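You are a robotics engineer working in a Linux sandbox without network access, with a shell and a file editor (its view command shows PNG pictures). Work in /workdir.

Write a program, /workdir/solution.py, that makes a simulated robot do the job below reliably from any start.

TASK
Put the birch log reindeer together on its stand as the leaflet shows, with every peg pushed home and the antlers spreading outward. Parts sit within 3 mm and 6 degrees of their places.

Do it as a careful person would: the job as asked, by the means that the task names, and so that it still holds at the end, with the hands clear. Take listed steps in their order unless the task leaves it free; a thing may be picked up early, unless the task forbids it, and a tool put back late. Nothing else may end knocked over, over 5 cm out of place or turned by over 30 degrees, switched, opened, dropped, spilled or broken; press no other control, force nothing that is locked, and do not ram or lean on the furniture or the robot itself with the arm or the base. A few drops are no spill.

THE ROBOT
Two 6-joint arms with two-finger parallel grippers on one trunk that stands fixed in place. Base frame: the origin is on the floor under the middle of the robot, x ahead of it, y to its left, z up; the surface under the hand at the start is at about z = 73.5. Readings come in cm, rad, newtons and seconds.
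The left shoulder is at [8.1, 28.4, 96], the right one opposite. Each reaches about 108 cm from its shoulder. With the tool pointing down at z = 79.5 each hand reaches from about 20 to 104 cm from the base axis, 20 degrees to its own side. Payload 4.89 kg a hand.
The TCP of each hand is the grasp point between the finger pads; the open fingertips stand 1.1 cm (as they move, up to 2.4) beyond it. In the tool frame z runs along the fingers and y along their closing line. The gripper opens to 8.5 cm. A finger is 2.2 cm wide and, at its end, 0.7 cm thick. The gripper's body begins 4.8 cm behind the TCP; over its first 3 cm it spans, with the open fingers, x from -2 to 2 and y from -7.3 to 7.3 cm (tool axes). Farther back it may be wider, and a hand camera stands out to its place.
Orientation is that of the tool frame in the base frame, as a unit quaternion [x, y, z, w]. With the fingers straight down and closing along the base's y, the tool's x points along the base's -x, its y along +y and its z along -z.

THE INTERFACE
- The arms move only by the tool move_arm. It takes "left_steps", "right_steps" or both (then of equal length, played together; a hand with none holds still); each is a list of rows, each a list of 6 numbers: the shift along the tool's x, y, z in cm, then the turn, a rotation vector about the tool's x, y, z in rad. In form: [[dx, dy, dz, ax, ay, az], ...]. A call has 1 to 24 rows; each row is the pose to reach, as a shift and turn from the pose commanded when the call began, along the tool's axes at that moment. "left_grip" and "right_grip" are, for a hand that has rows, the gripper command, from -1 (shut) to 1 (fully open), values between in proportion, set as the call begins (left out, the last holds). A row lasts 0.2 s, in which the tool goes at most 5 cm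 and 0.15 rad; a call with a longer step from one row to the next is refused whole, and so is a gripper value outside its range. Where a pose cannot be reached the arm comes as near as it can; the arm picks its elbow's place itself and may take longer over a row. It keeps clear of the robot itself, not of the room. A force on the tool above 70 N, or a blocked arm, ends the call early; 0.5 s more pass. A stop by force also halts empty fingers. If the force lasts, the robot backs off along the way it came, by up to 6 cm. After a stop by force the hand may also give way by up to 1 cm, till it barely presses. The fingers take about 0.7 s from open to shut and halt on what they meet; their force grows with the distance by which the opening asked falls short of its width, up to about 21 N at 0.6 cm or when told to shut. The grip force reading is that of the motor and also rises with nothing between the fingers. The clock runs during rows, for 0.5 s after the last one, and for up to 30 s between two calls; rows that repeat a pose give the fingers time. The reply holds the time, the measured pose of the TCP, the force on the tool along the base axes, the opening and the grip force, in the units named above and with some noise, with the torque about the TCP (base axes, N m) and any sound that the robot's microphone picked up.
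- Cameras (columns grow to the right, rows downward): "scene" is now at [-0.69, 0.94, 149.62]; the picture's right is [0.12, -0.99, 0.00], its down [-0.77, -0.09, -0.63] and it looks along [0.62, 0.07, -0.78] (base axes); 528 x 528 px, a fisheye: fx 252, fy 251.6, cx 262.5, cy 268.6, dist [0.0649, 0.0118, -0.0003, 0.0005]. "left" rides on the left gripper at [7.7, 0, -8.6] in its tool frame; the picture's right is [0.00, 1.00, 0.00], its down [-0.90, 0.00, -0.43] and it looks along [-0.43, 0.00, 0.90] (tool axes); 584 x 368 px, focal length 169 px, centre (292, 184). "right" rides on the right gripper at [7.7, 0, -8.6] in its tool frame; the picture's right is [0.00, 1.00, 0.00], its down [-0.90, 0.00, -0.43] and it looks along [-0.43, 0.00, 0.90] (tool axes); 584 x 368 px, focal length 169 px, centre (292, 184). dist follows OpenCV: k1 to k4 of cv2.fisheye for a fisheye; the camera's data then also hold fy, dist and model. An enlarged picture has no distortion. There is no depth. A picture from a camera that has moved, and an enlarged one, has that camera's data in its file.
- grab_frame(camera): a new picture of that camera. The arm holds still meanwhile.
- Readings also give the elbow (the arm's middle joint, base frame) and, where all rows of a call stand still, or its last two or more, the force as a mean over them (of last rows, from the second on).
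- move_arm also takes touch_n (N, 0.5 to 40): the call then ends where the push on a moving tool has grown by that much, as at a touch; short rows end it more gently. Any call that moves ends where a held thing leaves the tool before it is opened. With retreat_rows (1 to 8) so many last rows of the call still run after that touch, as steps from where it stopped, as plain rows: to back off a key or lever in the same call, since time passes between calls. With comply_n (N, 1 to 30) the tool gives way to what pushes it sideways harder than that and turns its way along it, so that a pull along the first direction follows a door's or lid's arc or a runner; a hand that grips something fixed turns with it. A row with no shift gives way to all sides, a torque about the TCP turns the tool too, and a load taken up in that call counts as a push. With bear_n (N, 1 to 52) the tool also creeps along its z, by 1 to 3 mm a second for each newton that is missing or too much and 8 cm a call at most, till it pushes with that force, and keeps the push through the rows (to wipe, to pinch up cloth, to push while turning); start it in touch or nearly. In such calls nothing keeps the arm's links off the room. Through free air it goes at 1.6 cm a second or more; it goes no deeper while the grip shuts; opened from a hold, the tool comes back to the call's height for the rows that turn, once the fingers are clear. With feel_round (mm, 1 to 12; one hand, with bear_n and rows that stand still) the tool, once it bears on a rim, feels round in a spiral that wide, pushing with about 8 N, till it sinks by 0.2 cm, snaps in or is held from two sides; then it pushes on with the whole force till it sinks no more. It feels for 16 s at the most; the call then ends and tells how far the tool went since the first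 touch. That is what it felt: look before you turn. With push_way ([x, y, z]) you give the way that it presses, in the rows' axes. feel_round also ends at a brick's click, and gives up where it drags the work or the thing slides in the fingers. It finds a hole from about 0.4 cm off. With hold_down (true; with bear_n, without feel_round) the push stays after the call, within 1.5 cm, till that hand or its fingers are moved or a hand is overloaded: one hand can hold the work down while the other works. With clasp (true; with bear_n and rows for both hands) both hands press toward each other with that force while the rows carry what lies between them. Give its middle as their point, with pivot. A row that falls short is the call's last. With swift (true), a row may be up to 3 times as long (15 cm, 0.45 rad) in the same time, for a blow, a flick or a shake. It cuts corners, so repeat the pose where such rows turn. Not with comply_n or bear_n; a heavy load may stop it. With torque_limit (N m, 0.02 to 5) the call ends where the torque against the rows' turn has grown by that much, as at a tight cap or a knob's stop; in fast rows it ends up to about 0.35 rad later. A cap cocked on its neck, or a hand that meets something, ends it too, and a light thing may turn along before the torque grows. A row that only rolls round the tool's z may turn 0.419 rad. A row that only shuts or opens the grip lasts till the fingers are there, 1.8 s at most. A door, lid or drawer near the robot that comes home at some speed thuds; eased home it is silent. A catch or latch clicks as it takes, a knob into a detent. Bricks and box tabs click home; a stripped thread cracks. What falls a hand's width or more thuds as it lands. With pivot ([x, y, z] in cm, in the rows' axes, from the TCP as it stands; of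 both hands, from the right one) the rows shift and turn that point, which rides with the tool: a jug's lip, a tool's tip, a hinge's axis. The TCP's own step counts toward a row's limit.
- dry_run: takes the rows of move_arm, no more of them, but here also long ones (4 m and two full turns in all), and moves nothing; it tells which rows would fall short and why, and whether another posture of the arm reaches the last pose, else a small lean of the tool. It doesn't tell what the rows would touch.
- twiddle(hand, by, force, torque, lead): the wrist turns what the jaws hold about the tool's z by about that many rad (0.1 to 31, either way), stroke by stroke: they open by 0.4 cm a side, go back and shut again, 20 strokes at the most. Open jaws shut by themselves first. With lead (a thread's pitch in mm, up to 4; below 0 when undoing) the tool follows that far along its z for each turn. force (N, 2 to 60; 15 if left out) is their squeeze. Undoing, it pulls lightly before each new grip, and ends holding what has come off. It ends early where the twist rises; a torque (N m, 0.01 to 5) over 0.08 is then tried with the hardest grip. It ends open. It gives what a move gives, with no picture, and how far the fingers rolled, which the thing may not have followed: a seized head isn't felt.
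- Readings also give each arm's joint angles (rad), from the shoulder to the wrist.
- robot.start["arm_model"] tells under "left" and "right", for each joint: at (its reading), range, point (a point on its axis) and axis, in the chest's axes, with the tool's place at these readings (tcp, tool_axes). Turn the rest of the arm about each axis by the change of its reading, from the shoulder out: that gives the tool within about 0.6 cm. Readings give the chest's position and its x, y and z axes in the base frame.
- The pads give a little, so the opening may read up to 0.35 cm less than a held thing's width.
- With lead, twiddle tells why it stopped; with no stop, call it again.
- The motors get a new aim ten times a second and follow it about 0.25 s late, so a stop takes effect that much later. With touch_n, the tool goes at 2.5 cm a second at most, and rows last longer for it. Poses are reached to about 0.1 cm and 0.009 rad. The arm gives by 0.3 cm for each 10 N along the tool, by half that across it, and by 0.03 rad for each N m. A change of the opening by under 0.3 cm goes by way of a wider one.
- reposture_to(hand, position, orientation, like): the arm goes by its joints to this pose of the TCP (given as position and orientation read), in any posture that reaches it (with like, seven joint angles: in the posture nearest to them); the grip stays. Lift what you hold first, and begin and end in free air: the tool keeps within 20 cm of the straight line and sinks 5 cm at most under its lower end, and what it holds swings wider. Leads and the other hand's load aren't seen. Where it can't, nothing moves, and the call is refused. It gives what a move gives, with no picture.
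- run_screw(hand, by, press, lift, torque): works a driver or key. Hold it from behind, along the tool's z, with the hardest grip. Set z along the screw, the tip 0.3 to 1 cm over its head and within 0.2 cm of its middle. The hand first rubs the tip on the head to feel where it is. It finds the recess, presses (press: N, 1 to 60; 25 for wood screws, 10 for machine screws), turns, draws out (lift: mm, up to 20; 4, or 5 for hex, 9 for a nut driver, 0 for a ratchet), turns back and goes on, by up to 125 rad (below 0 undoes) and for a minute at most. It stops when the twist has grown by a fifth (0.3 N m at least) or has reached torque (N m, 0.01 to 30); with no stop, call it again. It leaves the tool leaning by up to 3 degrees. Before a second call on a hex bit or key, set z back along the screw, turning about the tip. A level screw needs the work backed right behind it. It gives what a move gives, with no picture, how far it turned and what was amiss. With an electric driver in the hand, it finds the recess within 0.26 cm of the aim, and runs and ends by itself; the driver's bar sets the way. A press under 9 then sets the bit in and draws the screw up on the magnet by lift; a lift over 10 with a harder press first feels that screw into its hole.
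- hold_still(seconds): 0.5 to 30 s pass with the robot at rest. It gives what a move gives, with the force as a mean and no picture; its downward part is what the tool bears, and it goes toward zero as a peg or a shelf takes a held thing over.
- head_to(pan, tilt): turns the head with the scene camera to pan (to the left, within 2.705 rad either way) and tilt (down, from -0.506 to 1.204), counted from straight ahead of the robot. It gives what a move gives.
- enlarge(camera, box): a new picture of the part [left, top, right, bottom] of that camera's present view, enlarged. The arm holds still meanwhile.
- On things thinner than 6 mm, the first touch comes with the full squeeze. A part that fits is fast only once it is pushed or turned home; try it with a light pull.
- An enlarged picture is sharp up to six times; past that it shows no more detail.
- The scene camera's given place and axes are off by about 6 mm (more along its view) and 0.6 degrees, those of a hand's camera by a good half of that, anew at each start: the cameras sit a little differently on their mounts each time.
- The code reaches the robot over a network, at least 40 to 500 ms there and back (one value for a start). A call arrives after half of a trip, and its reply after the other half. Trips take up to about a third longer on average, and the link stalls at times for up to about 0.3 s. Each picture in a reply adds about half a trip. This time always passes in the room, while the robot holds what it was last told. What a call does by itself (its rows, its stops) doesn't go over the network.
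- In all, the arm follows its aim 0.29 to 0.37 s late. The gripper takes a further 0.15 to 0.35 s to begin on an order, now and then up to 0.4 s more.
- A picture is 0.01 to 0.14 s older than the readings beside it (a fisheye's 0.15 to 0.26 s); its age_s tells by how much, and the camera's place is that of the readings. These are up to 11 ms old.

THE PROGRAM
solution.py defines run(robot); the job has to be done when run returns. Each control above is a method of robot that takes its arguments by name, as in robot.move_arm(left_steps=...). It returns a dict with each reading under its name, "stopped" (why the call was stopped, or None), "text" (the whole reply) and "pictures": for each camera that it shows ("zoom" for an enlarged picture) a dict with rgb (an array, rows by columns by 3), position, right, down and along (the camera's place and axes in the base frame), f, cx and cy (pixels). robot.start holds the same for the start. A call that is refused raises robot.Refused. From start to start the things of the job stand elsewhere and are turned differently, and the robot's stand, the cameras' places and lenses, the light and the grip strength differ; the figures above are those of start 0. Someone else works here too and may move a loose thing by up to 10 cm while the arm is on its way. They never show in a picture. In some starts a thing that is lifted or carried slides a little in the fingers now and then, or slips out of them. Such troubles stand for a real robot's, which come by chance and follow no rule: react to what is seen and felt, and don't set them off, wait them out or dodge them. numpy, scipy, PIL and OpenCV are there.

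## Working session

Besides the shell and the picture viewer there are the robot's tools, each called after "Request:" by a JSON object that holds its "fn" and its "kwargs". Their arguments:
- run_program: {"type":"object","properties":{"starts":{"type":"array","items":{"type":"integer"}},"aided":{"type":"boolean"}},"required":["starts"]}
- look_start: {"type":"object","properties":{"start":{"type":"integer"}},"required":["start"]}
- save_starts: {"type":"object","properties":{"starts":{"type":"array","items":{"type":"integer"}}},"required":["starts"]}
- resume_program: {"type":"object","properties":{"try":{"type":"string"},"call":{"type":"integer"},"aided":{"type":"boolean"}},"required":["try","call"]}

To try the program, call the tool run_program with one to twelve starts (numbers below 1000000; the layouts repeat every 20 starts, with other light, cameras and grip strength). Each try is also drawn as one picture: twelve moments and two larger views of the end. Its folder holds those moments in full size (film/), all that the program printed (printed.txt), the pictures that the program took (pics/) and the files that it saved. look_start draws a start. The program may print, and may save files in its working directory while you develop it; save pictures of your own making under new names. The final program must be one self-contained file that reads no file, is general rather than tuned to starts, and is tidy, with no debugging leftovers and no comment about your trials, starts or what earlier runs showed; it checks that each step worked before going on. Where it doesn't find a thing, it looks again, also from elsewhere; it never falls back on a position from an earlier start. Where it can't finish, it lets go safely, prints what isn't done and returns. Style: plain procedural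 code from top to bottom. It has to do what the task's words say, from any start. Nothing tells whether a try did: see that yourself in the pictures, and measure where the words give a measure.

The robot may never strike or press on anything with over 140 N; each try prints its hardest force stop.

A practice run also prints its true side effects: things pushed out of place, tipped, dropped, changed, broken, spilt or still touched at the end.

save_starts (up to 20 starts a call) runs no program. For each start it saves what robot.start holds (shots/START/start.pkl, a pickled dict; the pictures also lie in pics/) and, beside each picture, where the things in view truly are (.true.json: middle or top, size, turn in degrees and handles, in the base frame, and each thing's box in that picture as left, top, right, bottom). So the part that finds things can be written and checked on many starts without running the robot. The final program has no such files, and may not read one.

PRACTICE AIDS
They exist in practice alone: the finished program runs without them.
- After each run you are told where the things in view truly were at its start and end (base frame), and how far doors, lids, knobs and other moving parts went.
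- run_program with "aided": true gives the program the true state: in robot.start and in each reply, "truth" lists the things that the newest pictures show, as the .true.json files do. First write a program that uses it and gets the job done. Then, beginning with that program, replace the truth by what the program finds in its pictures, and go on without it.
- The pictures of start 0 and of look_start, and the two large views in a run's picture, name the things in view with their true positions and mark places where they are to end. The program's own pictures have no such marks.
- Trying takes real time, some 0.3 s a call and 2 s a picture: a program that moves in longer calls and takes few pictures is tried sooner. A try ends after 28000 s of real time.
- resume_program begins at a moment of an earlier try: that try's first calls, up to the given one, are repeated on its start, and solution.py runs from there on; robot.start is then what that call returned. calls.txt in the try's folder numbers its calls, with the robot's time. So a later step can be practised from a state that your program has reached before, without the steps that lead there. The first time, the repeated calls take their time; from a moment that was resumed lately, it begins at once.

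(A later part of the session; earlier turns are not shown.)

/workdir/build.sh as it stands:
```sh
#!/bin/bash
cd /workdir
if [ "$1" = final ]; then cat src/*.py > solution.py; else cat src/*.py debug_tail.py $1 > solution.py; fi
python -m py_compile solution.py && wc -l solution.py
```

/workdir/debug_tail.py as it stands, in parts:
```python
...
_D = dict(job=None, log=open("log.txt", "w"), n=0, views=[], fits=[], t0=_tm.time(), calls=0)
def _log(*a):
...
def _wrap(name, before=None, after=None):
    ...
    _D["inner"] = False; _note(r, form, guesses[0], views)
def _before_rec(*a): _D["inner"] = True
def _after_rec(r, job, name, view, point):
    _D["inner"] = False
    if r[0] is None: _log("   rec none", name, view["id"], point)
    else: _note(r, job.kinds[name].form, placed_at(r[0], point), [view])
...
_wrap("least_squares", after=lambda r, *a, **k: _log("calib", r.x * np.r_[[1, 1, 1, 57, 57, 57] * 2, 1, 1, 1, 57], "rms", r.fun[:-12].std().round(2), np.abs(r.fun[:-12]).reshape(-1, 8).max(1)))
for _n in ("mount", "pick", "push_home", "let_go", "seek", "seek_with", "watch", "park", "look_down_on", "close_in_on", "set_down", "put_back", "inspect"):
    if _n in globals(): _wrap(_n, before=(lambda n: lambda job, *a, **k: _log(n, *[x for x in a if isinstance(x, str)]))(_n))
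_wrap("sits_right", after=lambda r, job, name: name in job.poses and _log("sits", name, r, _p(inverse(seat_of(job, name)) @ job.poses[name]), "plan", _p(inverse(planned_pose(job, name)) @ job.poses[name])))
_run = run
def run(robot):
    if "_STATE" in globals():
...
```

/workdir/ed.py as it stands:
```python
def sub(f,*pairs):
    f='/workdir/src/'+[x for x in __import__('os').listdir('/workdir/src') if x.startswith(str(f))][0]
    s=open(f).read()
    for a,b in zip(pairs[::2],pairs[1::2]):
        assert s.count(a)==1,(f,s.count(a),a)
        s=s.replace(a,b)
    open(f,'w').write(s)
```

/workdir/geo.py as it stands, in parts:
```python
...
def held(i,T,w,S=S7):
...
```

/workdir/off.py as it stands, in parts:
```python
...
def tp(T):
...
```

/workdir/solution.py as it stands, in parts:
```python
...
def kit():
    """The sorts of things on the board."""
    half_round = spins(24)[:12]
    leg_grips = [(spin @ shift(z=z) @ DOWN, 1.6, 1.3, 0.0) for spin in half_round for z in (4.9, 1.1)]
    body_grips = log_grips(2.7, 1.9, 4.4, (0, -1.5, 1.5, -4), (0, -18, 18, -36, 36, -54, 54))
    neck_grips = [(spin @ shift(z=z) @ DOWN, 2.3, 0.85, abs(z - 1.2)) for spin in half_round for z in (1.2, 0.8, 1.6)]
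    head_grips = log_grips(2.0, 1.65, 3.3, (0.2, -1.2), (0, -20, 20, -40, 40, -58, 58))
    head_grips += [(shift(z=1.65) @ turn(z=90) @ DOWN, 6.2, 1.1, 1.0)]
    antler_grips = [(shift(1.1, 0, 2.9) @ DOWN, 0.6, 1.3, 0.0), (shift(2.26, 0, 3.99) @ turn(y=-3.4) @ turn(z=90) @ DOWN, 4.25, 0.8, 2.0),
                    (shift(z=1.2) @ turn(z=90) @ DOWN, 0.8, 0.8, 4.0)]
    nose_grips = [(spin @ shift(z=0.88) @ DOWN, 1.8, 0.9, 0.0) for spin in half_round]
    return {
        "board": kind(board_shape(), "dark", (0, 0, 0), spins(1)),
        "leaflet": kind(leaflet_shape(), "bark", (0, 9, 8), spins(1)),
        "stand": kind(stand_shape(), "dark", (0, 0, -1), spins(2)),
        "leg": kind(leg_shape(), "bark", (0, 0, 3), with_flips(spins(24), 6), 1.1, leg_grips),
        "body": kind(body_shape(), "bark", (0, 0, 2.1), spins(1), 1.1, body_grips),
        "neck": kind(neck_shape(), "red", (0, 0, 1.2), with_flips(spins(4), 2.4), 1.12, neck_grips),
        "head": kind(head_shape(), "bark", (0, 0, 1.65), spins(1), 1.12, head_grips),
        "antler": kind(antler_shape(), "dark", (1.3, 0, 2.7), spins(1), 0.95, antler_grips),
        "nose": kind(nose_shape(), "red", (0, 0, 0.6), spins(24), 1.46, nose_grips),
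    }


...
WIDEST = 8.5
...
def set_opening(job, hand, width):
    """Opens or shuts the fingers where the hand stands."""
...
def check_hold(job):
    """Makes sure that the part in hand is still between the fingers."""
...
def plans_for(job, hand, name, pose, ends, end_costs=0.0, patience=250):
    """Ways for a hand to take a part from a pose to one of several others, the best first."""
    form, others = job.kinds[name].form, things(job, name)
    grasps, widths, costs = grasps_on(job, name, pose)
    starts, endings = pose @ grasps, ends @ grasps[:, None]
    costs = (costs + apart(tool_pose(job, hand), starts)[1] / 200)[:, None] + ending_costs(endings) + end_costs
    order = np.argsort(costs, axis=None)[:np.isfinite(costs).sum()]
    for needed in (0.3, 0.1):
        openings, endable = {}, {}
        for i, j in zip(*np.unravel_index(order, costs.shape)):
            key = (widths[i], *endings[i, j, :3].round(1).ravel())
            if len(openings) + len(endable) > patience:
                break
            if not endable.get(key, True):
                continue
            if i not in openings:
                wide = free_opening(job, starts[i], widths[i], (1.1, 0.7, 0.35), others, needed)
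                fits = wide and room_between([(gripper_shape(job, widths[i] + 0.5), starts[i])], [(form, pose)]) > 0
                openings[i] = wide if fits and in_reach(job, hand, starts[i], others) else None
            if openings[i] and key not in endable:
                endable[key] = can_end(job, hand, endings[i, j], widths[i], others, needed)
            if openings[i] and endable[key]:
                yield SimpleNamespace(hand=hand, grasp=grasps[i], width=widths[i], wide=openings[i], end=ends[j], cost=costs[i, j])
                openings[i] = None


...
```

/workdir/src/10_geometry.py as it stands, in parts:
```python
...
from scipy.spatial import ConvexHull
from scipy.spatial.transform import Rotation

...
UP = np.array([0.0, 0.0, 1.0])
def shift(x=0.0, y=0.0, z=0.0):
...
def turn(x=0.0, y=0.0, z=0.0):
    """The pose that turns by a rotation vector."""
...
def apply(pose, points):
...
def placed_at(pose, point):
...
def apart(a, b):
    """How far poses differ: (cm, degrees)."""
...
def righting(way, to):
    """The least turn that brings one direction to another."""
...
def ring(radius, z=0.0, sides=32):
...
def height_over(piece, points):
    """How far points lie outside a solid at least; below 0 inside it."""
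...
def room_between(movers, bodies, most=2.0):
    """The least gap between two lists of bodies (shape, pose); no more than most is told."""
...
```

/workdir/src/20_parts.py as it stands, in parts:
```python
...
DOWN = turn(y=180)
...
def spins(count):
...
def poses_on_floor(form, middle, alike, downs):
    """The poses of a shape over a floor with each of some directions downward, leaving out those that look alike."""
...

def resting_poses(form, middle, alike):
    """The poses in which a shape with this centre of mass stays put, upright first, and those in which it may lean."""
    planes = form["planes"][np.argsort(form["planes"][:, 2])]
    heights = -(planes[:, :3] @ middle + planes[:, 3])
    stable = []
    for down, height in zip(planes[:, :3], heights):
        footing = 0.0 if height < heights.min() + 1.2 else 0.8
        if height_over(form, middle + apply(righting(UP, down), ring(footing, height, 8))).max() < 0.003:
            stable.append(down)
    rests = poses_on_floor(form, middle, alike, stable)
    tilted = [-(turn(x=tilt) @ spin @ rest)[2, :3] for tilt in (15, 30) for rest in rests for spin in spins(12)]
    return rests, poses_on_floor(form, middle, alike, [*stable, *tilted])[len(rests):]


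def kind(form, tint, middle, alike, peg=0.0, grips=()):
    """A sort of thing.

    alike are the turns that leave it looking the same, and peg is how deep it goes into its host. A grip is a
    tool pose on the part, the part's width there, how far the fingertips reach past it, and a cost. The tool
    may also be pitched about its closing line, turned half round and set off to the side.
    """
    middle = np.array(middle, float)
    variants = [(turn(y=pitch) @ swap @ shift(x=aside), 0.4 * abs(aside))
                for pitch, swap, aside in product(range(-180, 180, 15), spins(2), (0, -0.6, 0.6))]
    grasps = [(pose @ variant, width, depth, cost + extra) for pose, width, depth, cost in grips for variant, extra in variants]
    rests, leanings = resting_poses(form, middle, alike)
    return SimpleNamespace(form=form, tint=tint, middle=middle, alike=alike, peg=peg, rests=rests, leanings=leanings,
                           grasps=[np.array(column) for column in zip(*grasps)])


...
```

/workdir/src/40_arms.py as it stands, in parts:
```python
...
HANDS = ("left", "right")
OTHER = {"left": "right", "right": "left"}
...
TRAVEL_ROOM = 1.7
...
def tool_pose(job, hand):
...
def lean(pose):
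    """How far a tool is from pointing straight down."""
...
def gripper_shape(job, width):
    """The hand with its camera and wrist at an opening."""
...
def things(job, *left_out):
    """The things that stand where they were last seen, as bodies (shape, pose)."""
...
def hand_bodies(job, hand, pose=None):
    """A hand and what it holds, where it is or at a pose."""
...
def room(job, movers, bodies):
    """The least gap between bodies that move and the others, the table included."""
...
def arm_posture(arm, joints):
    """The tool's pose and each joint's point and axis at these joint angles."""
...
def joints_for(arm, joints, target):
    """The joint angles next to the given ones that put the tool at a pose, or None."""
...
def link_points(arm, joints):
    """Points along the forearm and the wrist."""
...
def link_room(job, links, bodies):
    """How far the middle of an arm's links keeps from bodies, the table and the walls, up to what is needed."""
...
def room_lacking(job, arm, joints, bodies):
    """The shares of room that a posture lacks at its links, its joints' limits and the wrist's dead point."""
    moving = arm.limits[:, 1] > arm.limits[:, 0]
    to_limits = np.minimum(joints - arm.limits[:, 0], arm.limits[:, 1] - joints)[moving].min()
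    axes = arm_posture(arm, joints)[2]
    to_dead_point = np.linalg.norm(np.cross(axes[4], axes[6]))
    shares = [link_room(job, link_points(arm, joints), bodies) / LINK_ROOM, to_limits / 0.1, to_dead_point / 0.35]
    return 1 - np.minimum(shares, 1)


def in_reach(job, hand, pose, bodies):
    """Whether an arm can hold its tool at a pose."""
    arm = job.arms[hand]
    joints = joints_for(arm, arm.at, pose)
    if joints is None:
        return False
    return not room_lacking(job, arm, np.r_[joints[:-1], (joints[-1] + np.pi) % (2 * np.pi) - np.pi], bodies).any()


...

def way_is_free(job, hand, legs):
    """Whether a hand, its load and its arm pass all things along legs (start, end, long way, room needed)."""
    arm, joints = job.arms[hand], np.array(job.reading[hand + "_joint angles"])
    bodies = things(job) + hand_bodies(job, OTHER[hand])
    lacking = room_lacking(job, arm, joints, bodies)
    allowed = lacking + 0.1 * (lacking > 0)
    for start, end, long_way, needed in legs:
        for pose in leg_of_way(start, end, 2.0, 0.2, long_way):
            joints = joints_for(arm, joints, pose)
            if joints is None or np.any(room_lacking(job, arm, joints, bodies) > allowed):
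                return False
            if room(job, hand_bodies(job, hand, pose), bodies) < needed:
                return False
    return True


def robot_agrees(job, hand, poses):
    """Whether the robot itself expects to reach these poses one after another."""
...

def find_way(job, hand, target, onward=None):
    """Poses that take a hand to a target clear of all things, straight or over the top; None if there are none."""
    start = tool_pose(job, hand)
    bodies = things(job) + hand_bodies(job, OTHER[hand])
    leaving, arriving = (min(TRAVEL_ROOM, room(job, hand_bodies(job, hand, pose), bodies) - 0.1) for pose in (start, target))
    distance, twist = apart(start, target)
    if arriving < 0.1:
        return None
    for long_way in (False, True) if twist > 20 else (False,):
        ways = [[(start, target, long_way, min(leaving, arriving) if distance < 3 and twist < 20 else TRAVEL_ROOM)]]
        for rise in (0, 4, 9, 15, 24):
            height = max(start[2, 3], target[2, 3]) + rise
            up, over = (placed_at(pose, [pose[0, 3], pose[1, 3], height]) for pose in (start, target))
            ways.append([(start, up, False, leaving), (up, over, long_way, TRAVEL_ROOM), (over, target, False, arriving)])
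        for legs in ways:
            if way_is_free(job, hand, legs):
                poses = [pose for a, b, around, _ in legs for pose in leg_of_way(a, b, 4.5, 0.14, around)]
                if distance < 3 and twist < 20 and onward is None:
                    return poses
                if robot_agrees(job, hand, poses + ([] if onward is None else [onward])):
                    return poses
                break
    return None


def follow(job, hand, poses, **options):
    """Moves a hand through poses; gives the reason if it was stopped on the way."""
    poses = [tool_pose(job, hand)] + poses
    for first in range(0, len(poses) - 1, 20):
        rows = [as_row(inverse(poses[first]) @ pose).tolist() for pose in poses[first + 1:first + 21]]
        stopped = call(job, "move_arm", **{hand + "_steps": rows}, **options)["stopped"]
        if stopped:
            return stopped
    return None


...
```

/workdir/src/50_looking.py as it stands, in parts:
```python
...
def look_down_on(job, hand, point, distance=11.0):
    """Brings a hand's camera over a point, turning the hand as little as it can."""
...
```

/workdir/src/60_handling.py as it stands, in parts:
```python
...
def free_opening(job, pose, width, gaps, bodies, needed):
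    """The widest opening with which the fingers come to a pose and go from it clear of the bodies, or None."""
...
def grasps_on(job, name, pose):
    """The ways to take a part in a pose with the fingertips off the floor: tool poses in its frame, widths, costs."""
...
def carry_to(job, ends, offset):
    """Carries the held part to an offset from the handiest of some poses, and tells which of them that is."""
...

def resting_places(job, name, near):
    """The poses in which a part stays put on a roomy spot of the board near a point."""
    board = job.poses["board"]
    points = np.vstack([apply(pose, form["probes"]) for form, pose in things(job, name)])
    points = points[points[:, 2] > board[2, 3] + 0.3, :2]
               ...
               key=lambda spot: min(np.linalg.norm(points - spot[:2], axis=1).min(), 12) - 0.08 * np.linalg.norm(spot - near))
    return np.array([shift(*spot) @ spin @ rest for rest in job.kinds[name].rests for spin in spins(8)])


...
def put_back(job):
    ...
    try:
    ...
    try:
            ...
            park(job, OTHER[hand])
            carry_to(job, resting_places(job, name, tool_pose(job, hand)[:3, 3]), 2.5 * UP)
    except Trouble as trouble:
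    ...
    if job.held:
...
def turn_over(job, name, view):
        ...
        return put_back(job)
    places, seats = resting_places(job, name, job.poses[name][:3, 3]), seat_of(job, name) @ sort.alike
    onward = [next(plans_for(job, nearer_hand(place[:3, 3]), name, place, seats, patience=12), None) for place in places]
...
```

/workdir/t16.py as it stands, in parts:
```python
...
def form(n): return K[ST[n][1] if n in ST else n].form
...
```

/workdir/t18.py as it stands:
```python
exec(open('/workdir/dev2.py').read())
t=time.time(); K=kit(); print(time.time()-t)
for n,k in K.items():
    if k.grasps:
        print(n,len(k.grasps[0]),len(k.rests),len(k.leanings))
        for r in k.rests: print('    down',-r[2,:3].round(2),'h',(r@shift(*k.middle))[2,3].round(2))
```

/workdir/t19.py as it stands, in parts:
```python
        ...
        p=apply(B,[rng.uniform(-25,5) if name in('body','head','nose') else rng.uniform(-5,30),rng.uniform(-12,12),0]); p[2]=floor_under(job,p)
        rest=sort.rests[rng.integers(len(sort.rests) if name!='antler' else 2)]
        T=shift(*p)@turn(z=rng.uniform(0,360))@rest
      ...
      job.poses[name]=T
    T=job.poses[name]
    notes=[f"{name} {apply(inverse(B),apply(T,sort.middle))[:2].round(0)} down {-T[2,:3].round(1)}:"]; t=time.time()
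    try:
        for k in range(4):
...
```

```bash
cd /workdir; cat > /tmp/e4.py <<'E'
from ed import sub
s=open('/workdir/src/40_arms.py').read()
a=s.index('def in_reach('); b=s.index('def way_is_free(')
s=s[:a]+'''def posture_for(arm, target):
    """The joint angles that put the tool at a pose with elbow and wrist bent as at the start, or None."""
    upright = placed_at(righting(target[:3, 2], -UP) @ target, target[:3, 3] - 14 * (target[:3, 2] + UP))
    joints = joints_for(arm, arm.at, upright)
    joints = None if joints is None else joints_for(arm, joints, target)
    return None if joints is None else np.r_[joints[:-1], (joints[-1] + np.pi) % (2 * np.pi) - np.pi]


def in_reach(job, hand, pose, bodies):
    """Whether an arm can hold its tool at a pose."""
    joints = posture_for(job.arms[hand], pose)
    return joints is not None and not room_lacking(job, job.arms[hand], joints, bodies).any()


def leg_of_way(start, end, step, twist, via=()):
    """Poses from one to another, at most a step (cm) and a twist (rad) apart, turned on the way like other poses."""
    turns = Rotation.from_matrix(np.array([start, *via, end])[:, :3, :3])
    angles = np.r_[0, np.cumsum((turns[1:] * turns[:-1].inv()).magnitude() + 1e-6)]
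    way = end[:3, 3] - start[:3, 3]
    count = int(np.ceil(max(1.5 * np.linalg.norm(way) / step, angles[-1] / twist)))
    parts = np.arange(1, count + 1) / count
    poses = np.tile(np.eye(4), (count, 1, 1))
    poses[:, :3, :3] = Slerp(angles / angles[-1], turns)(parts).as_matrix()
    poses[:, :3, 3] = start[:3, 3] + np.outer(parts ** 2 * (3 - 2 * parts), way)
    return list(poses)


'''+s[b:]
a=s.index('def find_way('); b=s.index('def follow(')
s=s[:a]+'''def find_way(job, hand, target, onward=None):
    """Poses that take a hand to a target clear of all things, straight or over the top; None if there are none."""
    arm, start, joints = job.arms[hand], tool_pose(job, hand), np.array(job.reading[hand + "_joint angles"])
    bodies = things(job) + hand_bodies(job, OTHER[hand])
    leaving, arriving = (min(TRAVEL_ROOM, room(job, hand_bodies(job, hand, pose), bodies) - 0.1) for pose in (start, target))
    posture = posture_for(arm, target)
    if arriving < 0.1 or posture is None:
        return None
    near = apart(start, target)[0] < 3 and np.abs(posture - joints).max() < 0.4
    via = [] if near else [arm_posture(arm, each)[0] for each in np.linspace(joints, posture, 6)[1:-1]]
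    ways = [[(start, target, via, min(leaving, arriving) if near else TRAVEL_ROOM)]]
    for rise, back in product((0, 4, 9, 15, 24), (0, 6) if max(lean(start), lean(target)) > 20 else (0,)):
        out, before = start @ shift(z=-back), target @ shift(z=-back)
        height = max(out[2, 3], before[2, 3]) + rise
        up, over = (placed_at(pose, [pose[0, 3], pose[1, 3], height]) for pose in (out, before))
        ways.append([(start, out, [], leaving), (out, up, [], leaving), (up, over, via, TRAVEL_ROOM),
                     (over, before, [], arriving), (before, target, [], arriving)])
    for legs in ways:
        legs = [leg for leg in legs if not np.allclose(*leg[:2])] or legs
        if way_is_free(job, hand, legs):
            poses = [pose for a, b, turns, _ in legs for pose in leg_of_way(a, b, 4.5, 0.14, turns)]
            if near and onward is None or robot_agrees(job, hand, poses + ([] if onward is None else [onward])):
                return poses
            break
    return None


'''+s[b:]
open('/workdir/src/40_arms.py','w').write(s)
sub(40,'(start, end, long way, room needed)','(start, end, turns, room needed)',
'''    for start, end, long_way, needed in legs:
        for pose in leg_of_way(start, end, 2.0, 0.2, long_way):''','''    for start, end, via, needed in legs:
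        for pose in leg_of_way(start, end, 2.0, 0.15, via):''',
'''    to_dead_point = np.linalg.norm(np.cross(axes[4], axes[6]))
''','''    to_dead_point = np.cross(axes[4], axes[6]) @ axes[5] * np.sign(np.cross(arm.axes[4], arm.axes[6]) @ arm.axes[5])
''')
sub(10,'from scipy.spatial.transform import Rotation','from scipy.spatial.transform import Rotation, Slerp')
s=open('/workdir/src/20_parts.py').read()
a=s.index('def resting_poses('); b=s.index('def kind(')
s=s[:a]+'''def resting_poses(form, middle, alike):
    """The poses in which a shape with this centre of mass stays put for sure, may come to rest, and may lean."""
    planes = form["planes"][np.argsort(form["planes"][:, 2])]
    heights = -(planes[:, :3] @ middle + planes[:, 3])

    def stands_on(down, height, footing):
        return height_over(form, middle + apply(righting(UP, down), ring(footing, height, 8))).max() < 0.003

    firm, low = [], []
    for down, height in zip(planes[:, :3], heights):
        if stands_on(down, height, 0.0 if height < heights.min() + 0.05 else 0.8):
            firm.append(down)
        if height < heights.min() + 1.2 and stands_on(down, height, 0.0):
            low.append(down)
    rests = poses_on_floor(form, middle, alike, low + firm)
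    tilted = [-(turn(x=tilt) @ spin @ rest)[2, :3] for tilt in (15, 30) for rest in rests for spin in spins(12)]
    leanings = poses_on_floor(form, middle, alike, low + firm + tilted)[len(rests):]
    return poses_on_floor(form, middle, alike, firm), rests, leanings


'''+s[b:]
open('/workdir/src/20_parts.py','w').write(s)
sub(20,'''    rests, leanings = resting_poses(form, middle, alike)
    return SimpleNamespace(form=form, tint=tint, middle=middle, alike=alike, peg=peg, rests=rests, leanings=leanings,
                           grasps=''','''    firm_rests, rests, leanings = resting_poses(form, middle, alike)
    return SimpleNamespace(form=form, tint=tint, middle=middle, alike=alike, peg=peg, firm_rests=firm_rests, rests=rests,
                           leanings=leanings, grasps=''')
sub(60,'''def resting_places(job, name, near):
    """The poses in which a part stays put on a roomy spot of the board near a point."""
    board = job.poses["board"]
''','''def resting_places(job, name, pose):
    """Poses on a roomy spot of the board near a part: those in which it stays put, and turned as it is now."""
    sort, board, near = job.kinds[name], job.poses["board"], pose[:3, 3]
''','''    return np.array([shift(*spot) @ spin @ rest for rest in job.kinds[name].rests for spin in spins(8)])''',
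'''    rests = sort.firm_rests + poses_on_floor(sort.form, sort.middle, sort.alike, [-pose[2, :3]])
    return np.array([shift(*spot) @ spin @ rest for rest in rests for spin in spins(8)])''',
'''carry_to(job, resting_places(job, name, tool_pose(job, hand)[:3, 3]), 2.5 * UP)''',
'''carry_to(job, resting_places(job, name, hand_bodies(job, hand)[1][1]), 2.5 * UP)''',
'''resting_places(job, name, job.poses[name][:3, 3])''','''resting_places(job, name, job.poses[name])''',
'''    points = np.vstack([apply(pose, form["probes"]) for form, pose in things(job, name)])''','''    points = np.vstack([apply(at, form["probes"]) for form, at in things(job, name)])''')
E
python /tmp/e4.py; sed -i "s/len(k.rests),len/[(-r[2,:3]).round(1) for r in k.firm_rests],len(k.rests),len/; /for r in k.rests/d" t18.py; python t18.py | sed 's/array//g'
sed -i "s/rng.integers(len(sort.rests) if name!='antler' else 2)/rng.integers(2 if 'antler' in name else 1 if name=='nose' else len(sort.rests))/" t19.py
python t19.py 2 16 "first antler,second antler,body,head" > /tmp/a.txt & python t19.py 1 30 "leg 2,leg 4,neck,leg 3,leg 1" > /tmp/b.txt; wait; cat /tmp/a.txt /tmp/b.txt
```

```text
1.2395057678222656
leg 3456 [([-0.3, -1. ,  0. ])] 1 2
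body 4608 [([-0., -0., -1.]), ([ 1. , -0. , -0.1]), ([-1., -0., -0.])] 12 117
neck 5184 [([-0., -1., -0.]), ([-0.7,  0.7, -0. ]), ([ 0.4, -0.9, -0. ])] 4 13
head 2448 [([-0., -0., -1.]), ([-1., -0., -0.]), ([ 1., -0., -0.]), ([-0., -0.,  1.])] 10 122
antler 432 [([-0., -1., -0.]), ([-0.,  1., -0.])] 3 54
nose 1728 [([-0.5, -0.8, -0.3])] 2 6
first antler [ 0. -2.] down [-0. 1. -0.]: FAIL there is no way to take the first antler 13s
second antler [ 2. -4.] down [-0. 1. -0.]: FAIL there is no way to take the second antler 26s
body [-2. -4.] down [ 1. -0. -0.1]: l w5.4 lean 53 -> seat 30; 5s
head [-4. -9.] down [-0.  0.9 -0.5]: l w6.2 lean 29 -> seat 30; 5s
first antler [18. -2.] down [-0. 1. -0.]: r w4.25 lean 15 -> seat 75; 4s
second antler [25. -1.] down [-0. -1. -0.]: FAIL there is no way to take the second antler 19s
body [-9. -7.] down [-0. -0.8 0.6]: l w5.4 lean 48 -> rest [ 1.  0. -0.1] 51; l w5.4 lean 38 -> seat 44; 26s
head [ 0. -3.] down [-0.2 -0.9 0.4]: l w3.3 lean 51 FAIL there is no way to carry the head to its place 33s
first antler [22. -2.] down [-0. -1. -0.]: l w4.25 lean 15 -> seat 75; 7s
second antler [12. 3.] down [-0. 1. -0.]: r w4.25 lean 0 -> rest [ 0. 1. -0.] 0; r w4.25 lean 15 FAIL there is no way to carry the second antler to its place 49s
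body [ -8. -11.] down [-0.1 -0.  1. ]: l w5.4 lean 22 -> rest [-1. -0. -0.] 60; l w5.4 lean 45 -> seat 45; 18s
head [ -1. -12.] down [-0. -0. -1.]: l w4.0 lean 0 -> seat 1; 4s
first antler [24. -9.] down [-0. 1. -0.]: l w4.25 lean 0 FAIL there is no way to carry the first antler to its place 6s
second antler [ 29. -11.] down [-0. 1. -0.]: FAIL there is no way to take the second antler 21s
body [ -2. -10.] down [ 1. -0. -0.1]: l w5.4 lean 38 -> seat 44; 3s
head [-5. 10.] down [ 1. -0. -0.]: l w4.0 lean 45 -> seat 45; 3s
leg 2 [ 6. -2.] down [-0.3 -1.  0. ]: l w1.6 lean 33 -> seat 60; 4s
leg 4 [21. 1.] down [-0.3 -1.  0. ]: r w1.6 lean 30 -> seat 60; 5s
neck [ 9. -7.] down [-0.7 0.7 -0. ]: l w2.3 lean 45 -> seat 45; 7s
leg 3 [ 5. -8.] down [-0.3 -1.  0. ]: l w1.6 lean 45 -> seat 45; 6s
leg 1 [-1. 3.] down [-0.3 -1.  0. ]: l w1.6 lean 15 -> seat 75; 5s
leg 2 [16. 10.] down [-0.3 -1.  0. ]: r w1.6 lean 30 -> seat 60; 5s
leg 4 [24. 0.] down [-0.3 -1.  0. ]: r w1.6 lean 45 -> seat 45; 6s
neck [21. -8.] down [-0.7 0.7 -0. ]: r w2.3 lean 30 -> seat 60; 8s
leg 3 [23. -7.] down [-0.3 -1.  0. ]: FAIL there is no way to take the leg 3 21s
leg 1 [26. -1.] down [-0.3 -1.  0. ]: r w1.6 lean 15 -> seat 75; 8s
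leg 2 [ 0. -0.] down [-0.3 -1.  0. ]: l w1.6 lean 45 -> seat 45; 5s
leg 4 [2. 8.] down [-0.3 -1.  0. ]: l w1.6 lean 45 -> seat 45; 7s
neck [17. -3.] down [-0. -1. -0.]: r w2.3 lean 45 -> seat 44; FAIL there is no free way for the right hand 10s
leg 3 [10. 9.] down [-0.3 -1.  0. ]: r w1.6 lean 30 -> seat 59; 7s
leg 1 [23. -4.] down [-0.3 -1.  0. ]: r w1.6 lean 45 -> seat 45; 6s
leg 2 [10. 4.] down [-0.3 -1.  0. ]: r w1.6 lean 45 -> seat 45; 6s
leg 4 [ 8. -1.] down [-0.3 -1.  0. ]: r w1.6 lean 45 -> seat 45; 5s
neck [ 2. -5.] down [-0. -0. -1.]: l w2.3 lean 0 -> seat 0; 5s
leg 3 [15. 11.] down [-0.3 -1.  0. ]: r w1.6 lean 15 -> seat 74; 10s
leg 1 [-2. -0.] down [-0.3 -1.  0. ]: l w1.6 lean 45 -> seat 45; 4s
leg 2 [13. 7.] down [-0.3 -1.  0. ]: r w1.6 lean 30 -> seat 60; 5s
leg 4 [22. 1.] down [-0.3 -1.  0. ]: r w1.6 lean 45 -> seat 45; 6s
neck [ 9. -5.] down [ 0.4 -0.9 -0. ]: r w2.3 lean 31 -> seat 60; 10s
leg 3 [21. -7.] down [-0.3 -1.  0. ]: r w1.6 lean 30 -> rest [-0.3 -1.  0. ] 30; l w1.6 lean 45 -> seat 45; 33s
leg 1 [3. 8.] down [-0.3 -1.  0. ]: l w1.6 lean 30 -> seat 60; 6s
leg 2 [ 6. -3.] down [-0.3 -1.  0. ]: l w1.6 lean 30 -> seat 60; 4s
leg 4 [ 2. 12.] down [-0.3 -1.  0. ]: l w1.6 lean 30 -> seat 60; 12s
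neck [17. -3.] down [-0. -1. -0.]: r w2.3 lean 30 -> seat 60; 10s
leg 3 [ 2. 10.] down [-0.3 -1.  0. ]: l w1.6 lean 45 -> seat 44; 5s
leg 1 [ 6. 12.] down [-0.3 -1.  0. ]: r w1.6 lean 45 -> seat 45; 4s
```

```bash
cd /workdir; python - <<'E'
s=open('t19.py').read()
s=s.replace("    T=job.poses[name]\n","    T=job.poses[name]\n    if ONLY and n not in ONLY: continue\n")
s=s.replace("order=[","""import os
ONLY=eval(os.environ.get('ONLY','[]'))
if ONLY:
  def way_is_free(job, hand, legs):
    arm, joints = job.arms[hand], np.array(job.reading[hand + "_joint angles"])
    bodies = things(job) + hand_bodies(job, OTHER[hand])
    lacking = room_lacking(job, arm, joints, bodies)
    allowed = lacking + 0.1 * (lacking > 0)
    for k,(start, end, via, needed) in enumerate(legs):
        for pose in leg_of_way(start, end, 2.0, 0.15, via):
            joints = joints_for(arm, joints, pose)
            if joints is None: why.append(f'{k}ik'); return False
            l=room_lacking(job, arm, joints, bodies)
            if np.any(l > allowed):
                L=link_points(arm,joints)
                why.append(f'{k}'+['link:'+','.join(n for n,b in zip([*job.poses,'other'],bodies) if link_room(job,L,[b])<link_room(job,L,[]))+('T' if L[:,2].min()<82.5 else ''),'lim','dead'][np.argmax(l-allowed)]); return False
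            if room(job, hand_bodies(job, hand, pose), bodies) < needed: why.append(f'{k}room:'+','.join(n for n,b in zip([*job.poses,'other'],bodies) if room_between(hand_bodies(job,hand,pose),[b])<needed)); return False
    return True
  _fw=find_way; said=set()
  def find_way(job,hand,target,onward=None):
    global why; why=[]
    r=_fw(job,hand,target,onward)
    m=f"   noway {hand} {tp(tool_pose(job,hand))} {tp(target)} {' '.join(why)}"
    if r is None and m not in said and len(said)<14: print(m); said.add(m)
    return r
order=[""")
s=s.replace('notes=[f"{name}','notes=[f"#{n} {name}')
open('t19.py','w').write(s)
E
ONLY="[7,9,12]" python t19.py 2 16 "first antler,second antler,body,head" > /tmp/a.txt & ONLY="[12]" python t19.py 1 30 "leg 2,leg 4,neck,leg 3,leg 1" > /tmp/b.txt; wait; cat /tmp/a.txt /tmp/b.txt | sed 's/  */ /g; s/\. / /g' | cut -c1-330
```

```text
 noway left [ 39 5 82 -15 -49 28.] [ 31 20 81 12 28 -44.] 0room:leg 1,leg 3,leg 4,body 0room:leg 1,leg 3,leg 4,body 0room:body 0room:body 0room:body 0room:body 0room:body 0room:body 0room:body 0room:body 0room:body
#7 head [ 0 -3.] down [-0.2 -0.9 0.4]: l w3.3 lean 51 FAIL there is no way to carry the head to its place 32s
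 noway right [ 29 21 79 0 -15 3.] [ 40 10 99 -56 60 78.] 0room:head 1room:other 2room:other 1room:other 2room:other 1lim 2ik 1lim 2ik 1ik 2ik
#9 second antler [12 3.] down [-0 1 -0.]: r w4.25 lean 0 -> rest [ 0 1 -0.] 0; r w4.25 lean 15 FAIL there is no way to carry the second antler to its place 43s
 noway left [ 34 -12 79 0 0 -93.] [ 45 11 100 71 67 -66.] 0room:board,second antler 0room:second antler 0room:second antler 0room:second antler 0room:second antler 0room:second antler 0room:second antler 0room:second antler 0room:second antler 0room:second antler 0room:second antler
#12 first antler [24 -9.] down [-0 1 -0.]: l w4.25 lean 0 FAIL there is no way to carry the first antler to its place 4s
 noway right [ 42 20 93 -35 -35 -85.] [ 46 -32 109 0 0 0.] 0room:other 0room:other 0room:other 0room:other 0room:other 0room:other 0room:other 0room:other 0room:other 0room:other 0room:other
#12 neck [17 -3.] down [-0 -1 -0.]: r w2.3 lean 45 -> seat 44; FAIL there is no free way for the right hand 9s
```

```bash
cd /workdir; python - <<'E'
from ed import sub
sub(40,'(4.8, -30), sides=12','(4.8, -22), sides=12',
'''    leaving, arriving = (min(TRAVEL_ROOM, room(job, hand_bodies(job, hand, pose), bodies) - 0.1) for pose in (start, target))
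''','''    leaving, arriving = (min(CLOSE_ROOM, room(job, hand_bodies(job, hand, pose), bodies) - 0.1) for pose in (start, target))
''','TRAVEL_ROOM = 1.7\n','TRAVEL_ROOM = 1.7\nCLOSE_ROOM = 0.6\n',
'OTHER = {"left": "right", "right": "left"}\n','OTHER = {"left": "right", "right": "left"}\nSIDE = {"left": 1, "right": -1}\n',
'''    side = 1 if hand == "left" else -1
    out = max(32, 40 + side * job.poses["board"][1, 3]) if "board" in job.poses else 32
    place = shift(46, side * out, 109) @ DOWN
''','''    out = max(32, 40 + SIDE[hand] * job.poses["board"][1, 3]) if "board" in job.poses else 32
    place = shift(46, SIDE[hand] * out, 109) @ DOWN
''')
sub(50,'''    side = 1 if hand == "left" else -1
    sightings = []
''','''    sightings = []
''','(-2, -20 * side, 10)','(-2, -20 * SIDE[hand], 10)',
'''    for hand, side in zip(HANDS, (1, -1)):
        look_down_on(job, hand, job.poses["stand"][:3, 3] + [0, 20 * side, 0], 20.0)''','''    for hand in HANDS:
        look_down_on(job, hand, job.poses["stand"][:3, 3] + [0, 20 * SIDE[hand], 0], 20.0)''',
'''    point = bodies[0][1][:3, 3]
    side = 1 if hand == "left" else -1
''','''    point, side = bodies[0][1][:3, 3], SIDE[hand]
''')
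sub(60,'''(costs + (lean(tools) / 20) ** 2 + 0.3 * short)[keep]''','''(costs + 0.3 * short)[keep]''',
'''def ending_costs(tools):
    """How awkward it is to put a part down with these tool poses."""
    return np.where(lean(tools) < 95, (lean(tools) / 20) ** 2 + apart(tools, DOWN)[1] / 200, np.inf)
''','''def awkwardness(hand, tools, model=DOWN):
    """The costs of tool poses: for leaning, above all toward the robot or the hand's own side, and for turning."""
    backward = np.maximum(-tools[..., 0, 2], 0) + np.maximum(SIDE[hand] * tools[..., 1, 2], 0)
    return np.where(lean(tools) < 95, (lean(tools) / 20) ** 2 + 4 * backward + apart(tools, model)[1] / 200, np.inf)
''',
'''    costs = (costs + apart(tool_pose(job, hand), starts)[1] / 200)[:, None] + ending_costs(endings) + end_costs
''','''    costs = (costs + awkwardness(hand, starts, tool_pose(job, hand)))[:, None] + awkwardness(hand, endings) + end_costs
''','costs = ending_costs(tools)','costs = awkwardness(held.hand, tools)')
E
cat > t20.py <<'E'
src=open('/workdir/t19.py').read().split("    notes=[")[0]
exec(src+"""
    for hand in HANDS:
        g,w,c=grasps_on(job,name,T); others=things(job,name); S=T@g
        print(name,hand,len(g),sorted(set(w)))
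        for i in np.argsort(c+awkwardness(hand,S))[:14]:
            print('  ',w[i],tp(S[i]),round(room(job,[(gripper_shape(job,w[i]),S[i])],others),2),free_opening(job,S[i],w[i],(1.1,.7,.35),others,.1),round(room_between([(gripper_shape(job, w[i] + 0.5), S[i])], [(sort.form, T)]),2),in_reach(job,hand,S[i],others))
        break
""")
E
ONLY="[5,13]" python t20.py 2 16 "first antler,second antler,body,head"
```

```text
second antler left 20 [np.float64(0.8), np.float64(4.25)]
   4.25 [ 40. -20.  77.   0.  -0. -52.] -0.58 None 0.29 True
   4.25 [ 40. -20.  77.   0.  -0. -52.] -0.49 None 0.29 True
   4.25 [ 39. -19.  77.   0.  -0. -52.] -0.59 None 0.29 True
   4.25 [ 40. -20.  77.  -0.   0. 128.] -0.58 None 0.29 False
   4.25 [ 39. -19.  77.  -0.   0. 128.] -0.58 None 0.29 False
   4.25 [ 40. -20.  77.  -0.   0. 128.] -0.49 None 0.29 False
   4.25 [ 40. -20.  77.  -7. -14. -52.] -0.55 None 0.29 True
   4.25 [ 40. -20.  77. -17.   8. 127.] -0.55 None 0.29 False
   0.8 [ 43. -20.  77.   0.  -0. -49.] 0.13 3.0 -0.32 True
   0.8 [ 43. -21.  77.   0.  -0. -49.] 0.13 3.0 -0.23 True
   0.8 [ 43. -20.  77.   0.  -0. -49.] 0.13 3.0 -0.35 True
   4.25 [ 39. -20.  77.   7.  14. -52.] -0.69 None 0.29 True
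   0.8 [ 43. -20.  77.  -0.   0. 131.] 0.13 3.0 -0.32 False
   0.8 [ 43. -20.  77.  -0.   0. 131.] 0.13 3.0 -0.35 False
second antler left 20 [np.float64(0.8), np.float64(4.25)]
   4.25 [ 32. -25.  77.  -0.   0. -64.] -0.58 None 0.29 True
   4.25 [ 32. -26.  77.  -0.   0. -64.] -0.58 None 0.29 True
   4.25 [ 31. -25.  77.  -0.   0. -64.] -0.58 None 0.29 True
   4.25 [ 32. -25.  77.  -0.   0. 116.] -0.58 None 0.29 False
   4.25 [ 31. -25.  77.  -0.   0. 116.] -0.58 None 0.29 False
   4.25 [ 32. -26.  77.  -0.   0. 116.] -0.59 None 0.29 False
   4.25 [ 32. -25.  77.  -8. -13. -64.] -0.69 None 0.29 True
   4.25 [ 32. -25.  77. -15.   9. 115.] -0.69 None 0.29 False
   0.8 [ 33. -22.  77.  -0.   0. -67.] -0.55 None -0.32 True
   4.25 [ 32. -25.  77.   8.  13. -64.] -0.55 None 0.29 True
   0.8 [ 33. -22.  77.  -0.   0. 113.] -0.55 None -0.32 True
   0.8 [ 33. -22.  77.  -0.   0. -67.] -0.57 None -0.35 True
   0.8 [ 32. -21.  77.  -0.   0. -67.] -0.32 None -0.23 True
   0.8 [ 32. -21.  77.  -0.   0. 113.] -0.32 None -0.23 True
```

```bash
cd /workdir; python - <<'E'
from ed import sub
sub(20,'''    antler_grips = [(shift(1.1, 0, 2.9) @ DOWN, 0.6, 1.3, 0.0), (shift(2.26, 0, 3.99) @ turn(y=-3.4) @ turn(z=90) @ DOWN, 4.25, 0.8, 2.0),
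                    (shift(z=1.2) @ turn(z=90) @ DOWN, 0.8, 0.8, 4.0)]
''','''    antler_grips = [(shift(1.1, 0, 2.9) @ DOWN, 0.6, 1.3, 0.0)]
    antler_grips += [(shift(x, 0, z) @ turn(y=slant) @ turn(z=90) @ DOWN, width, 0.8, cost) for x, z, slant, width, cost in
                     ((2.26, 3.99, -3.4, 4.25, 2.0), (0, 0.3, 0, 0.8, 6.0), (2.5, 5.6, 15, 0.8, 6.0), (3.7, 3.99, 69.5, 0.8, 6.0))]
''')
sub(60,'''wide = free_opening(job, starts[i], widths[i], (1.1, 0.7, 0.35), others, needed)''',
'''wide = free_opening(job, shift(z=needed - 0.1) @ starts[i], widths[i], (1.1, 0.7, 0.35), others, needed)''')
s=open('debug_tail.py').read()
s=s.replace('def _before_rec(*a):','def _before_rec(*a, **k):').replace('def _after_rec(r, job, name, view, point):','def _after_rec(r, job, name, view, point, **k):')
s=s.replace('"put_back", "inspect"):','"put_back", "inspect", "turn_over", "recover", "withdraw", "nudge", "lower_and_let_go"):')
s=s.replace('_run = run\n','''_wrap("approach", after=lambda r, job, name, *a: _log("plan", name, r and (r.hand, r.width, r.wide, "lean", lean(job.poses[name] @ r.grasp).round(), lean(r.end @ r.grasp).round(), "cost", r.cost.round(1))))
_DROP = {}
def _carry(job, ends, offset, _f=carry_to):
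    rng = _D.setdefault("rng", np.random.default_rng(int(abs(job.robot.start["left_position"][0] * 1e3 + job.robot.start["right_position"][1] * 1e5))))
    name, done = job.held.name, _D.setdefault("dropped", [])
    if done.count(name) or rng.random() >= _DROP.get(job.steps[name].sort, 0): return _f(job, ends, offset)
    def dropping(job, hand, poses):
        k = int(rng.random() * len(poses))
        if k: follow(job, hand, poses[:k])
        _log("FORCED DROP", name, k, len(poses)); done.append(name)
        follow(job, hand, poses[k:k + 5], **{hand + "_grip": min(1, 2 * (job.held.width + 1.2) / WIDEST - 1)})
        set_opening(job, hand, 0); check_hold(job)
    keep = take_way; globals()["take_way"] = dropping
    try: return _f(job, ends, offset)
    finally: globals()["take_way"] = keep
carry_to = _carry
_wrap("carry_to")
_run = run
''')
open('debug_tail.py','w').write(s)
E
python t19.py 2 16 "first antler,second antler,first antler,head" > /tmp/a.txt & python t19.py 0 10 "leg 1,leg 2,leg 3,leg 4,body,neck,head,first antler,second antler,nose" std > /tmp/b.txt; wait; cat /tmp/a.txt /tmp/b.txt; ./build.sh; python -m pyflakes solution.py 2>/dev/null | head
```

```text
#0 first antler [ 0. -2.] down [-0. 1. -0.]: FAIL there is no way to take the first antler 17s
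#1 second antler [ 2. -4.] down [-0. 1. -0.]: FAIL there is no way to take the second antler 27s
#2 first antler [11. 5.] down [-0. 1. -0.]: r w4.25 lean 0 -> rest [-0. 1. -0.] 0; l w4.25 lean 15 -> seat 75; 26s
#3 head [-19.  9.] down [-0.2 0.9 0.4]: l w6.2 lean 55 -> seat 60; 4s
#4 first antler [18. -2.] down [-0. 1. -0.]: r w4.25 lean 15 -> seat 75; 3s
#5 second antler [25. -1.] down [-0. -1. -0.]: r w0.8 lean 0 -> rest [-0. -1. -0.] 0; l w4.25 lean 15 -> seat 75; 26s
#6 first antler [24. -0.] down [-0. -1. -0.]: l w4.25 lean 15 -> seat 75; 8s
#7 head [-9. -7.] down [-0.  0.6 -0.8]: l w6.2 lean 23 -> seat 15; 3s
#8 first antler [20. -1.] down [-0. -1. -0.]: r w4.25 lean 0 -> rest [-0. -1. -0.] 0; l w4.25 lean 0 -> rest [-0. -1. -0.] 0; l w4.25 lean 0 -> rest [-0. -1. -0.] 0; l w4.25 lean 0 -> rest [-0. -1. -0.] 0; LOOP 162s
#9 second antler [ 8. 11.] down [-0. 1. -0.]: l w4.25 lean 15 -> seat 75; 7s
#10 first antler [ 9. -7.] down [-0. 1. -0.]: r w4.25 lean 15 -> seat 75; 4s
#11 head [-7. -9.] down [-0. -0. -1.]: l w4.0 lean 0 -> seat 0; 3s
#12 first antler [13. 10.] down [-0. -1. -0.]: r w4.25 lean 0 -> rest [ 0. -1. -0.] 0; l w4.25 lean 0 -> rest [ 0. -1. -0.] 0; l w4.25 lean 0 -> rest [ 0. -1. -0.] 0; l w4.25 lean 0 -> rest [ 0. -1. -0.] 0; LOOP 117s
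#13 second antler [17. 0.] down [-0. 1. -0.]: r w4.25 lean 15 FAIL there is no way to carry the second antler to its place 15s
#14 first antler [19. 1.] down [-0. -1. -0.]: r w0.8 lean 0 -> rest [ 0. -1. -0.] 0; l w4.25 lean 0 -> rest [ 0. -1. -0.] 0; l w4.25 lean 0 -> rest [ 0. -1. -0.] 0; l w4.25 lean 0 -> rest [ 0. -1. -0.] 0; LOOP 132s
#15 head [-16. -12.] down [-0.2 -0.9 0.4]: l w6.2 lean 55 -> seat 60; 2s
#0 leg 1 [18. 7.] down [ 0. -0. -1.]: r w1.6 lean 0 -> seat 0; 4s
#1 leg 2 [22. 7.] down [-0. 0. -1.]: r w1.6 lean 0 -> seat 0; 3s
#2 leg 3 [27. 7.] down [-0. 0. -1.]: r w1.6 lean 0 -> seat 1; 5s
#3 leg 4 [32. 7.] down [-0. 0. -1.]: r w1.6 lean 0 -> seat 0; 4s
#4 body [-29. 12.] down [-0. 0. -1.]: l w5.4 lean 0 -> seat 0; 4s
#5 neck [-13. -12.] down [ 0. 0. -1.]: l w2.3 lean 0 -> seat 0; 5s
#6 head [ 9. -14.] down [ 0. 0. -1.]: r w4.0 lean 0 -> seat 0; 3s
#7 first antler [30. -6.] down [-0. 0. -1.]: r w0.6 lean 0 -> seat 0; 3s
#8 second antler [25. -8.] down [ 0. -0. -1.]: r w0.6 lean 0 -> seat 0; 4s
#9 nose [-32. -7.] down [-1. -0. -0.]: l w1.8 lean 0 -> seat 0; 3s
1783 solution.py
```

```bash
cd /workdir; python - <<'E'
from ed import sub
sub(20,'''    variants = [(turn(y=pitch) @ swap @ shift(x=aside), 0.4 * abs(aside))
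                for pitch, swap, aside in product(range(-180, 180, 15), spins(2), (0, -0.6, 0.6))]''',
'''    variants = [(turn(y=pitch) @ swap @ shift(x=aside), 1.2 * abs(aside) ** 3)
                for pitch, swap, aside in product(range(-180, 180, 15), spins(2), (0, -0.6, 0.6, -0.95, 0.95))]''')
E
python t19.py 2 16 "first antler,second antler" > /tmp/a.txt & python t19.py 5 16 "second antler,first antler,nose,body" > /tmp/b.txt; wait; cat /tmp/a.txt /tmp/b.txt
```

```text
#0 first antler [ 0. -2.] down [-0. 1. -0.]: l w0.8 lean 75 FAIL there is no way to carry the first antler to its place 4s
#1 second antler [ 2. -4.] down [-0. 1. -0.]: l w0.8 lean 60 FAIL there is no way to carry the second antler to its place 4s
#2 first antler [11. 5.] down [-0. 1. -0.]: r w0.8 lean 45 -> seat 76; 3s
#3 second antler [18. -2.] down [-0. 1. -0.]: r w0.8 lean 45 -> seat 47; 2s
#4 first antler [25. -1.] down [-0. 1. -0.]: r w4.25 lean 30 -> seat 60; 2s
#5 second antler [24. -0.] down [-0. 1. -0.]: r w0.8 lean 45 -> seat 46; 3s
#6 first antler [-4. 5.] down [-0. 1. -0.]: l w4.25 lean 45 -> seat 45; 3s
#7 second antler [24. -3.] down [-0. 1. -0.]: r w0.8 lean 30 FAIL there is no way to carry the second antler to its place 15s
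#8 first antler [22. -2.] down [-0. -1. -0.]: r w4.25 lean 45 -> seat 45; FAIL there is no free way for the right hand 5s
#9 second antler [12. 3.] down [-0. 1. -0.]: r w4.25 lean 0 -> rest [ 0. 1. -0.] 0; l w4.25 lean 30 -> seat 60; 52s
#10 first antler [21. 2.] down [-0. 1. -0.]: r w4.25 lean 45 -> seat 45; 4s
#11 second antler [ 22. -12.] down [-0. -1. -0.]: l w4.25 lean 0 -> seat 90; 13s
#12 first antler [24. -9.] down [-0. 1. -0.]: r w0.8 lean 30 FAIL there is no way to carry the first antler to its place 3s
#13 second antler [ 29. -11.] down [-0. 1. -0.]: l w0.8 lean 15 -> seat 95; 8s
#14 first antler [ 22. -10.] down [-0. 1. -0.]: l w0.8 lean 0 FAIL there is no way to carry the first antler to its place 12s
#15 second antler [-3. 11.] down [-0. 1. -0.]: l w0.8 lean 30 -> seat 61; 7s
#0 second antler [23. 0.] down [-0. 1. -0.]: r w0.8 lean 45 -> seat 47; 3s
#1 first antler [-3. 12.] down [-0. -1. -0.]: l w4.25 lean 15 -> seat 75; 2s
#2 nose [-12. 11.] down [-0.5 -0.8 -0.3]: l w1.8 lean 16 -> seat 0; 3s
#3 body [-13. -0.] down [ 1. -0. -0.1]: l w5.4 lean 38 -> seat 44; 2s
#4 second antler [-3. 4.] down [-0. -1. -0.]: FAIL the left hand finds no place to look from 0s
#5 first antler [ 2. -4.] down [-0. -1. -0.]: l w0.8 lean 0 FAIL there is no way to carry the first antler to its place 20s
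#6 nose [-21.  5.] down [-0.5 -0.8 -0.3]: l w1.8 lean 1 -> seat 15; 4s
#7 body [-18. -4.] down [-0.1 -0.  1. ]: l w5.4 lean 40 -> rest [-1. 0. 0.] 45; l w5.4 lean 45 -> seat 48; 19s
#8 second antler [28. -2.] down [-0. 1. -0.]: r w0.8 lean 45 -> seat 47; 6s
#9 first antler [19. -1.] down [-0. 1. -0.]: r w4.25 lean 45 -> seat 46; 4s
#10 nose [-22.  5.] down [-0.5 -0.8 -0.3]: l w1.8 lean 1 -> seat 15; 4s
#11 body [ 3. 12.] down [-0. -0.8 0.6]: l w5.4 lean 30 -> rest [ 1. -0. -0.1] 64; l w5.4 lean 38 -> seat 44; 41s
#12 second antler [0. 5.] down [-0. 1. -0.]: l w0.8 lean 30 -> seat 61; 6s
#13 first antler [14. -0.] down [-0. -1. -0.]: r w4.25 lean 45 -> seat 45; FAIL there is no free way for the right hand 7s
#14 nose [-13. -12.] down [-0.5 -0.8 -0.3]: l w1.8 lean 16 -> seat 0; 4s
#15 body [-6. 10.] down [-0.  0.8 0.6]: l w5.4 lean 45 -> rest [-1. -0. 0.] 45; l w5.4 lean 45 -> seat 48; 26s
```

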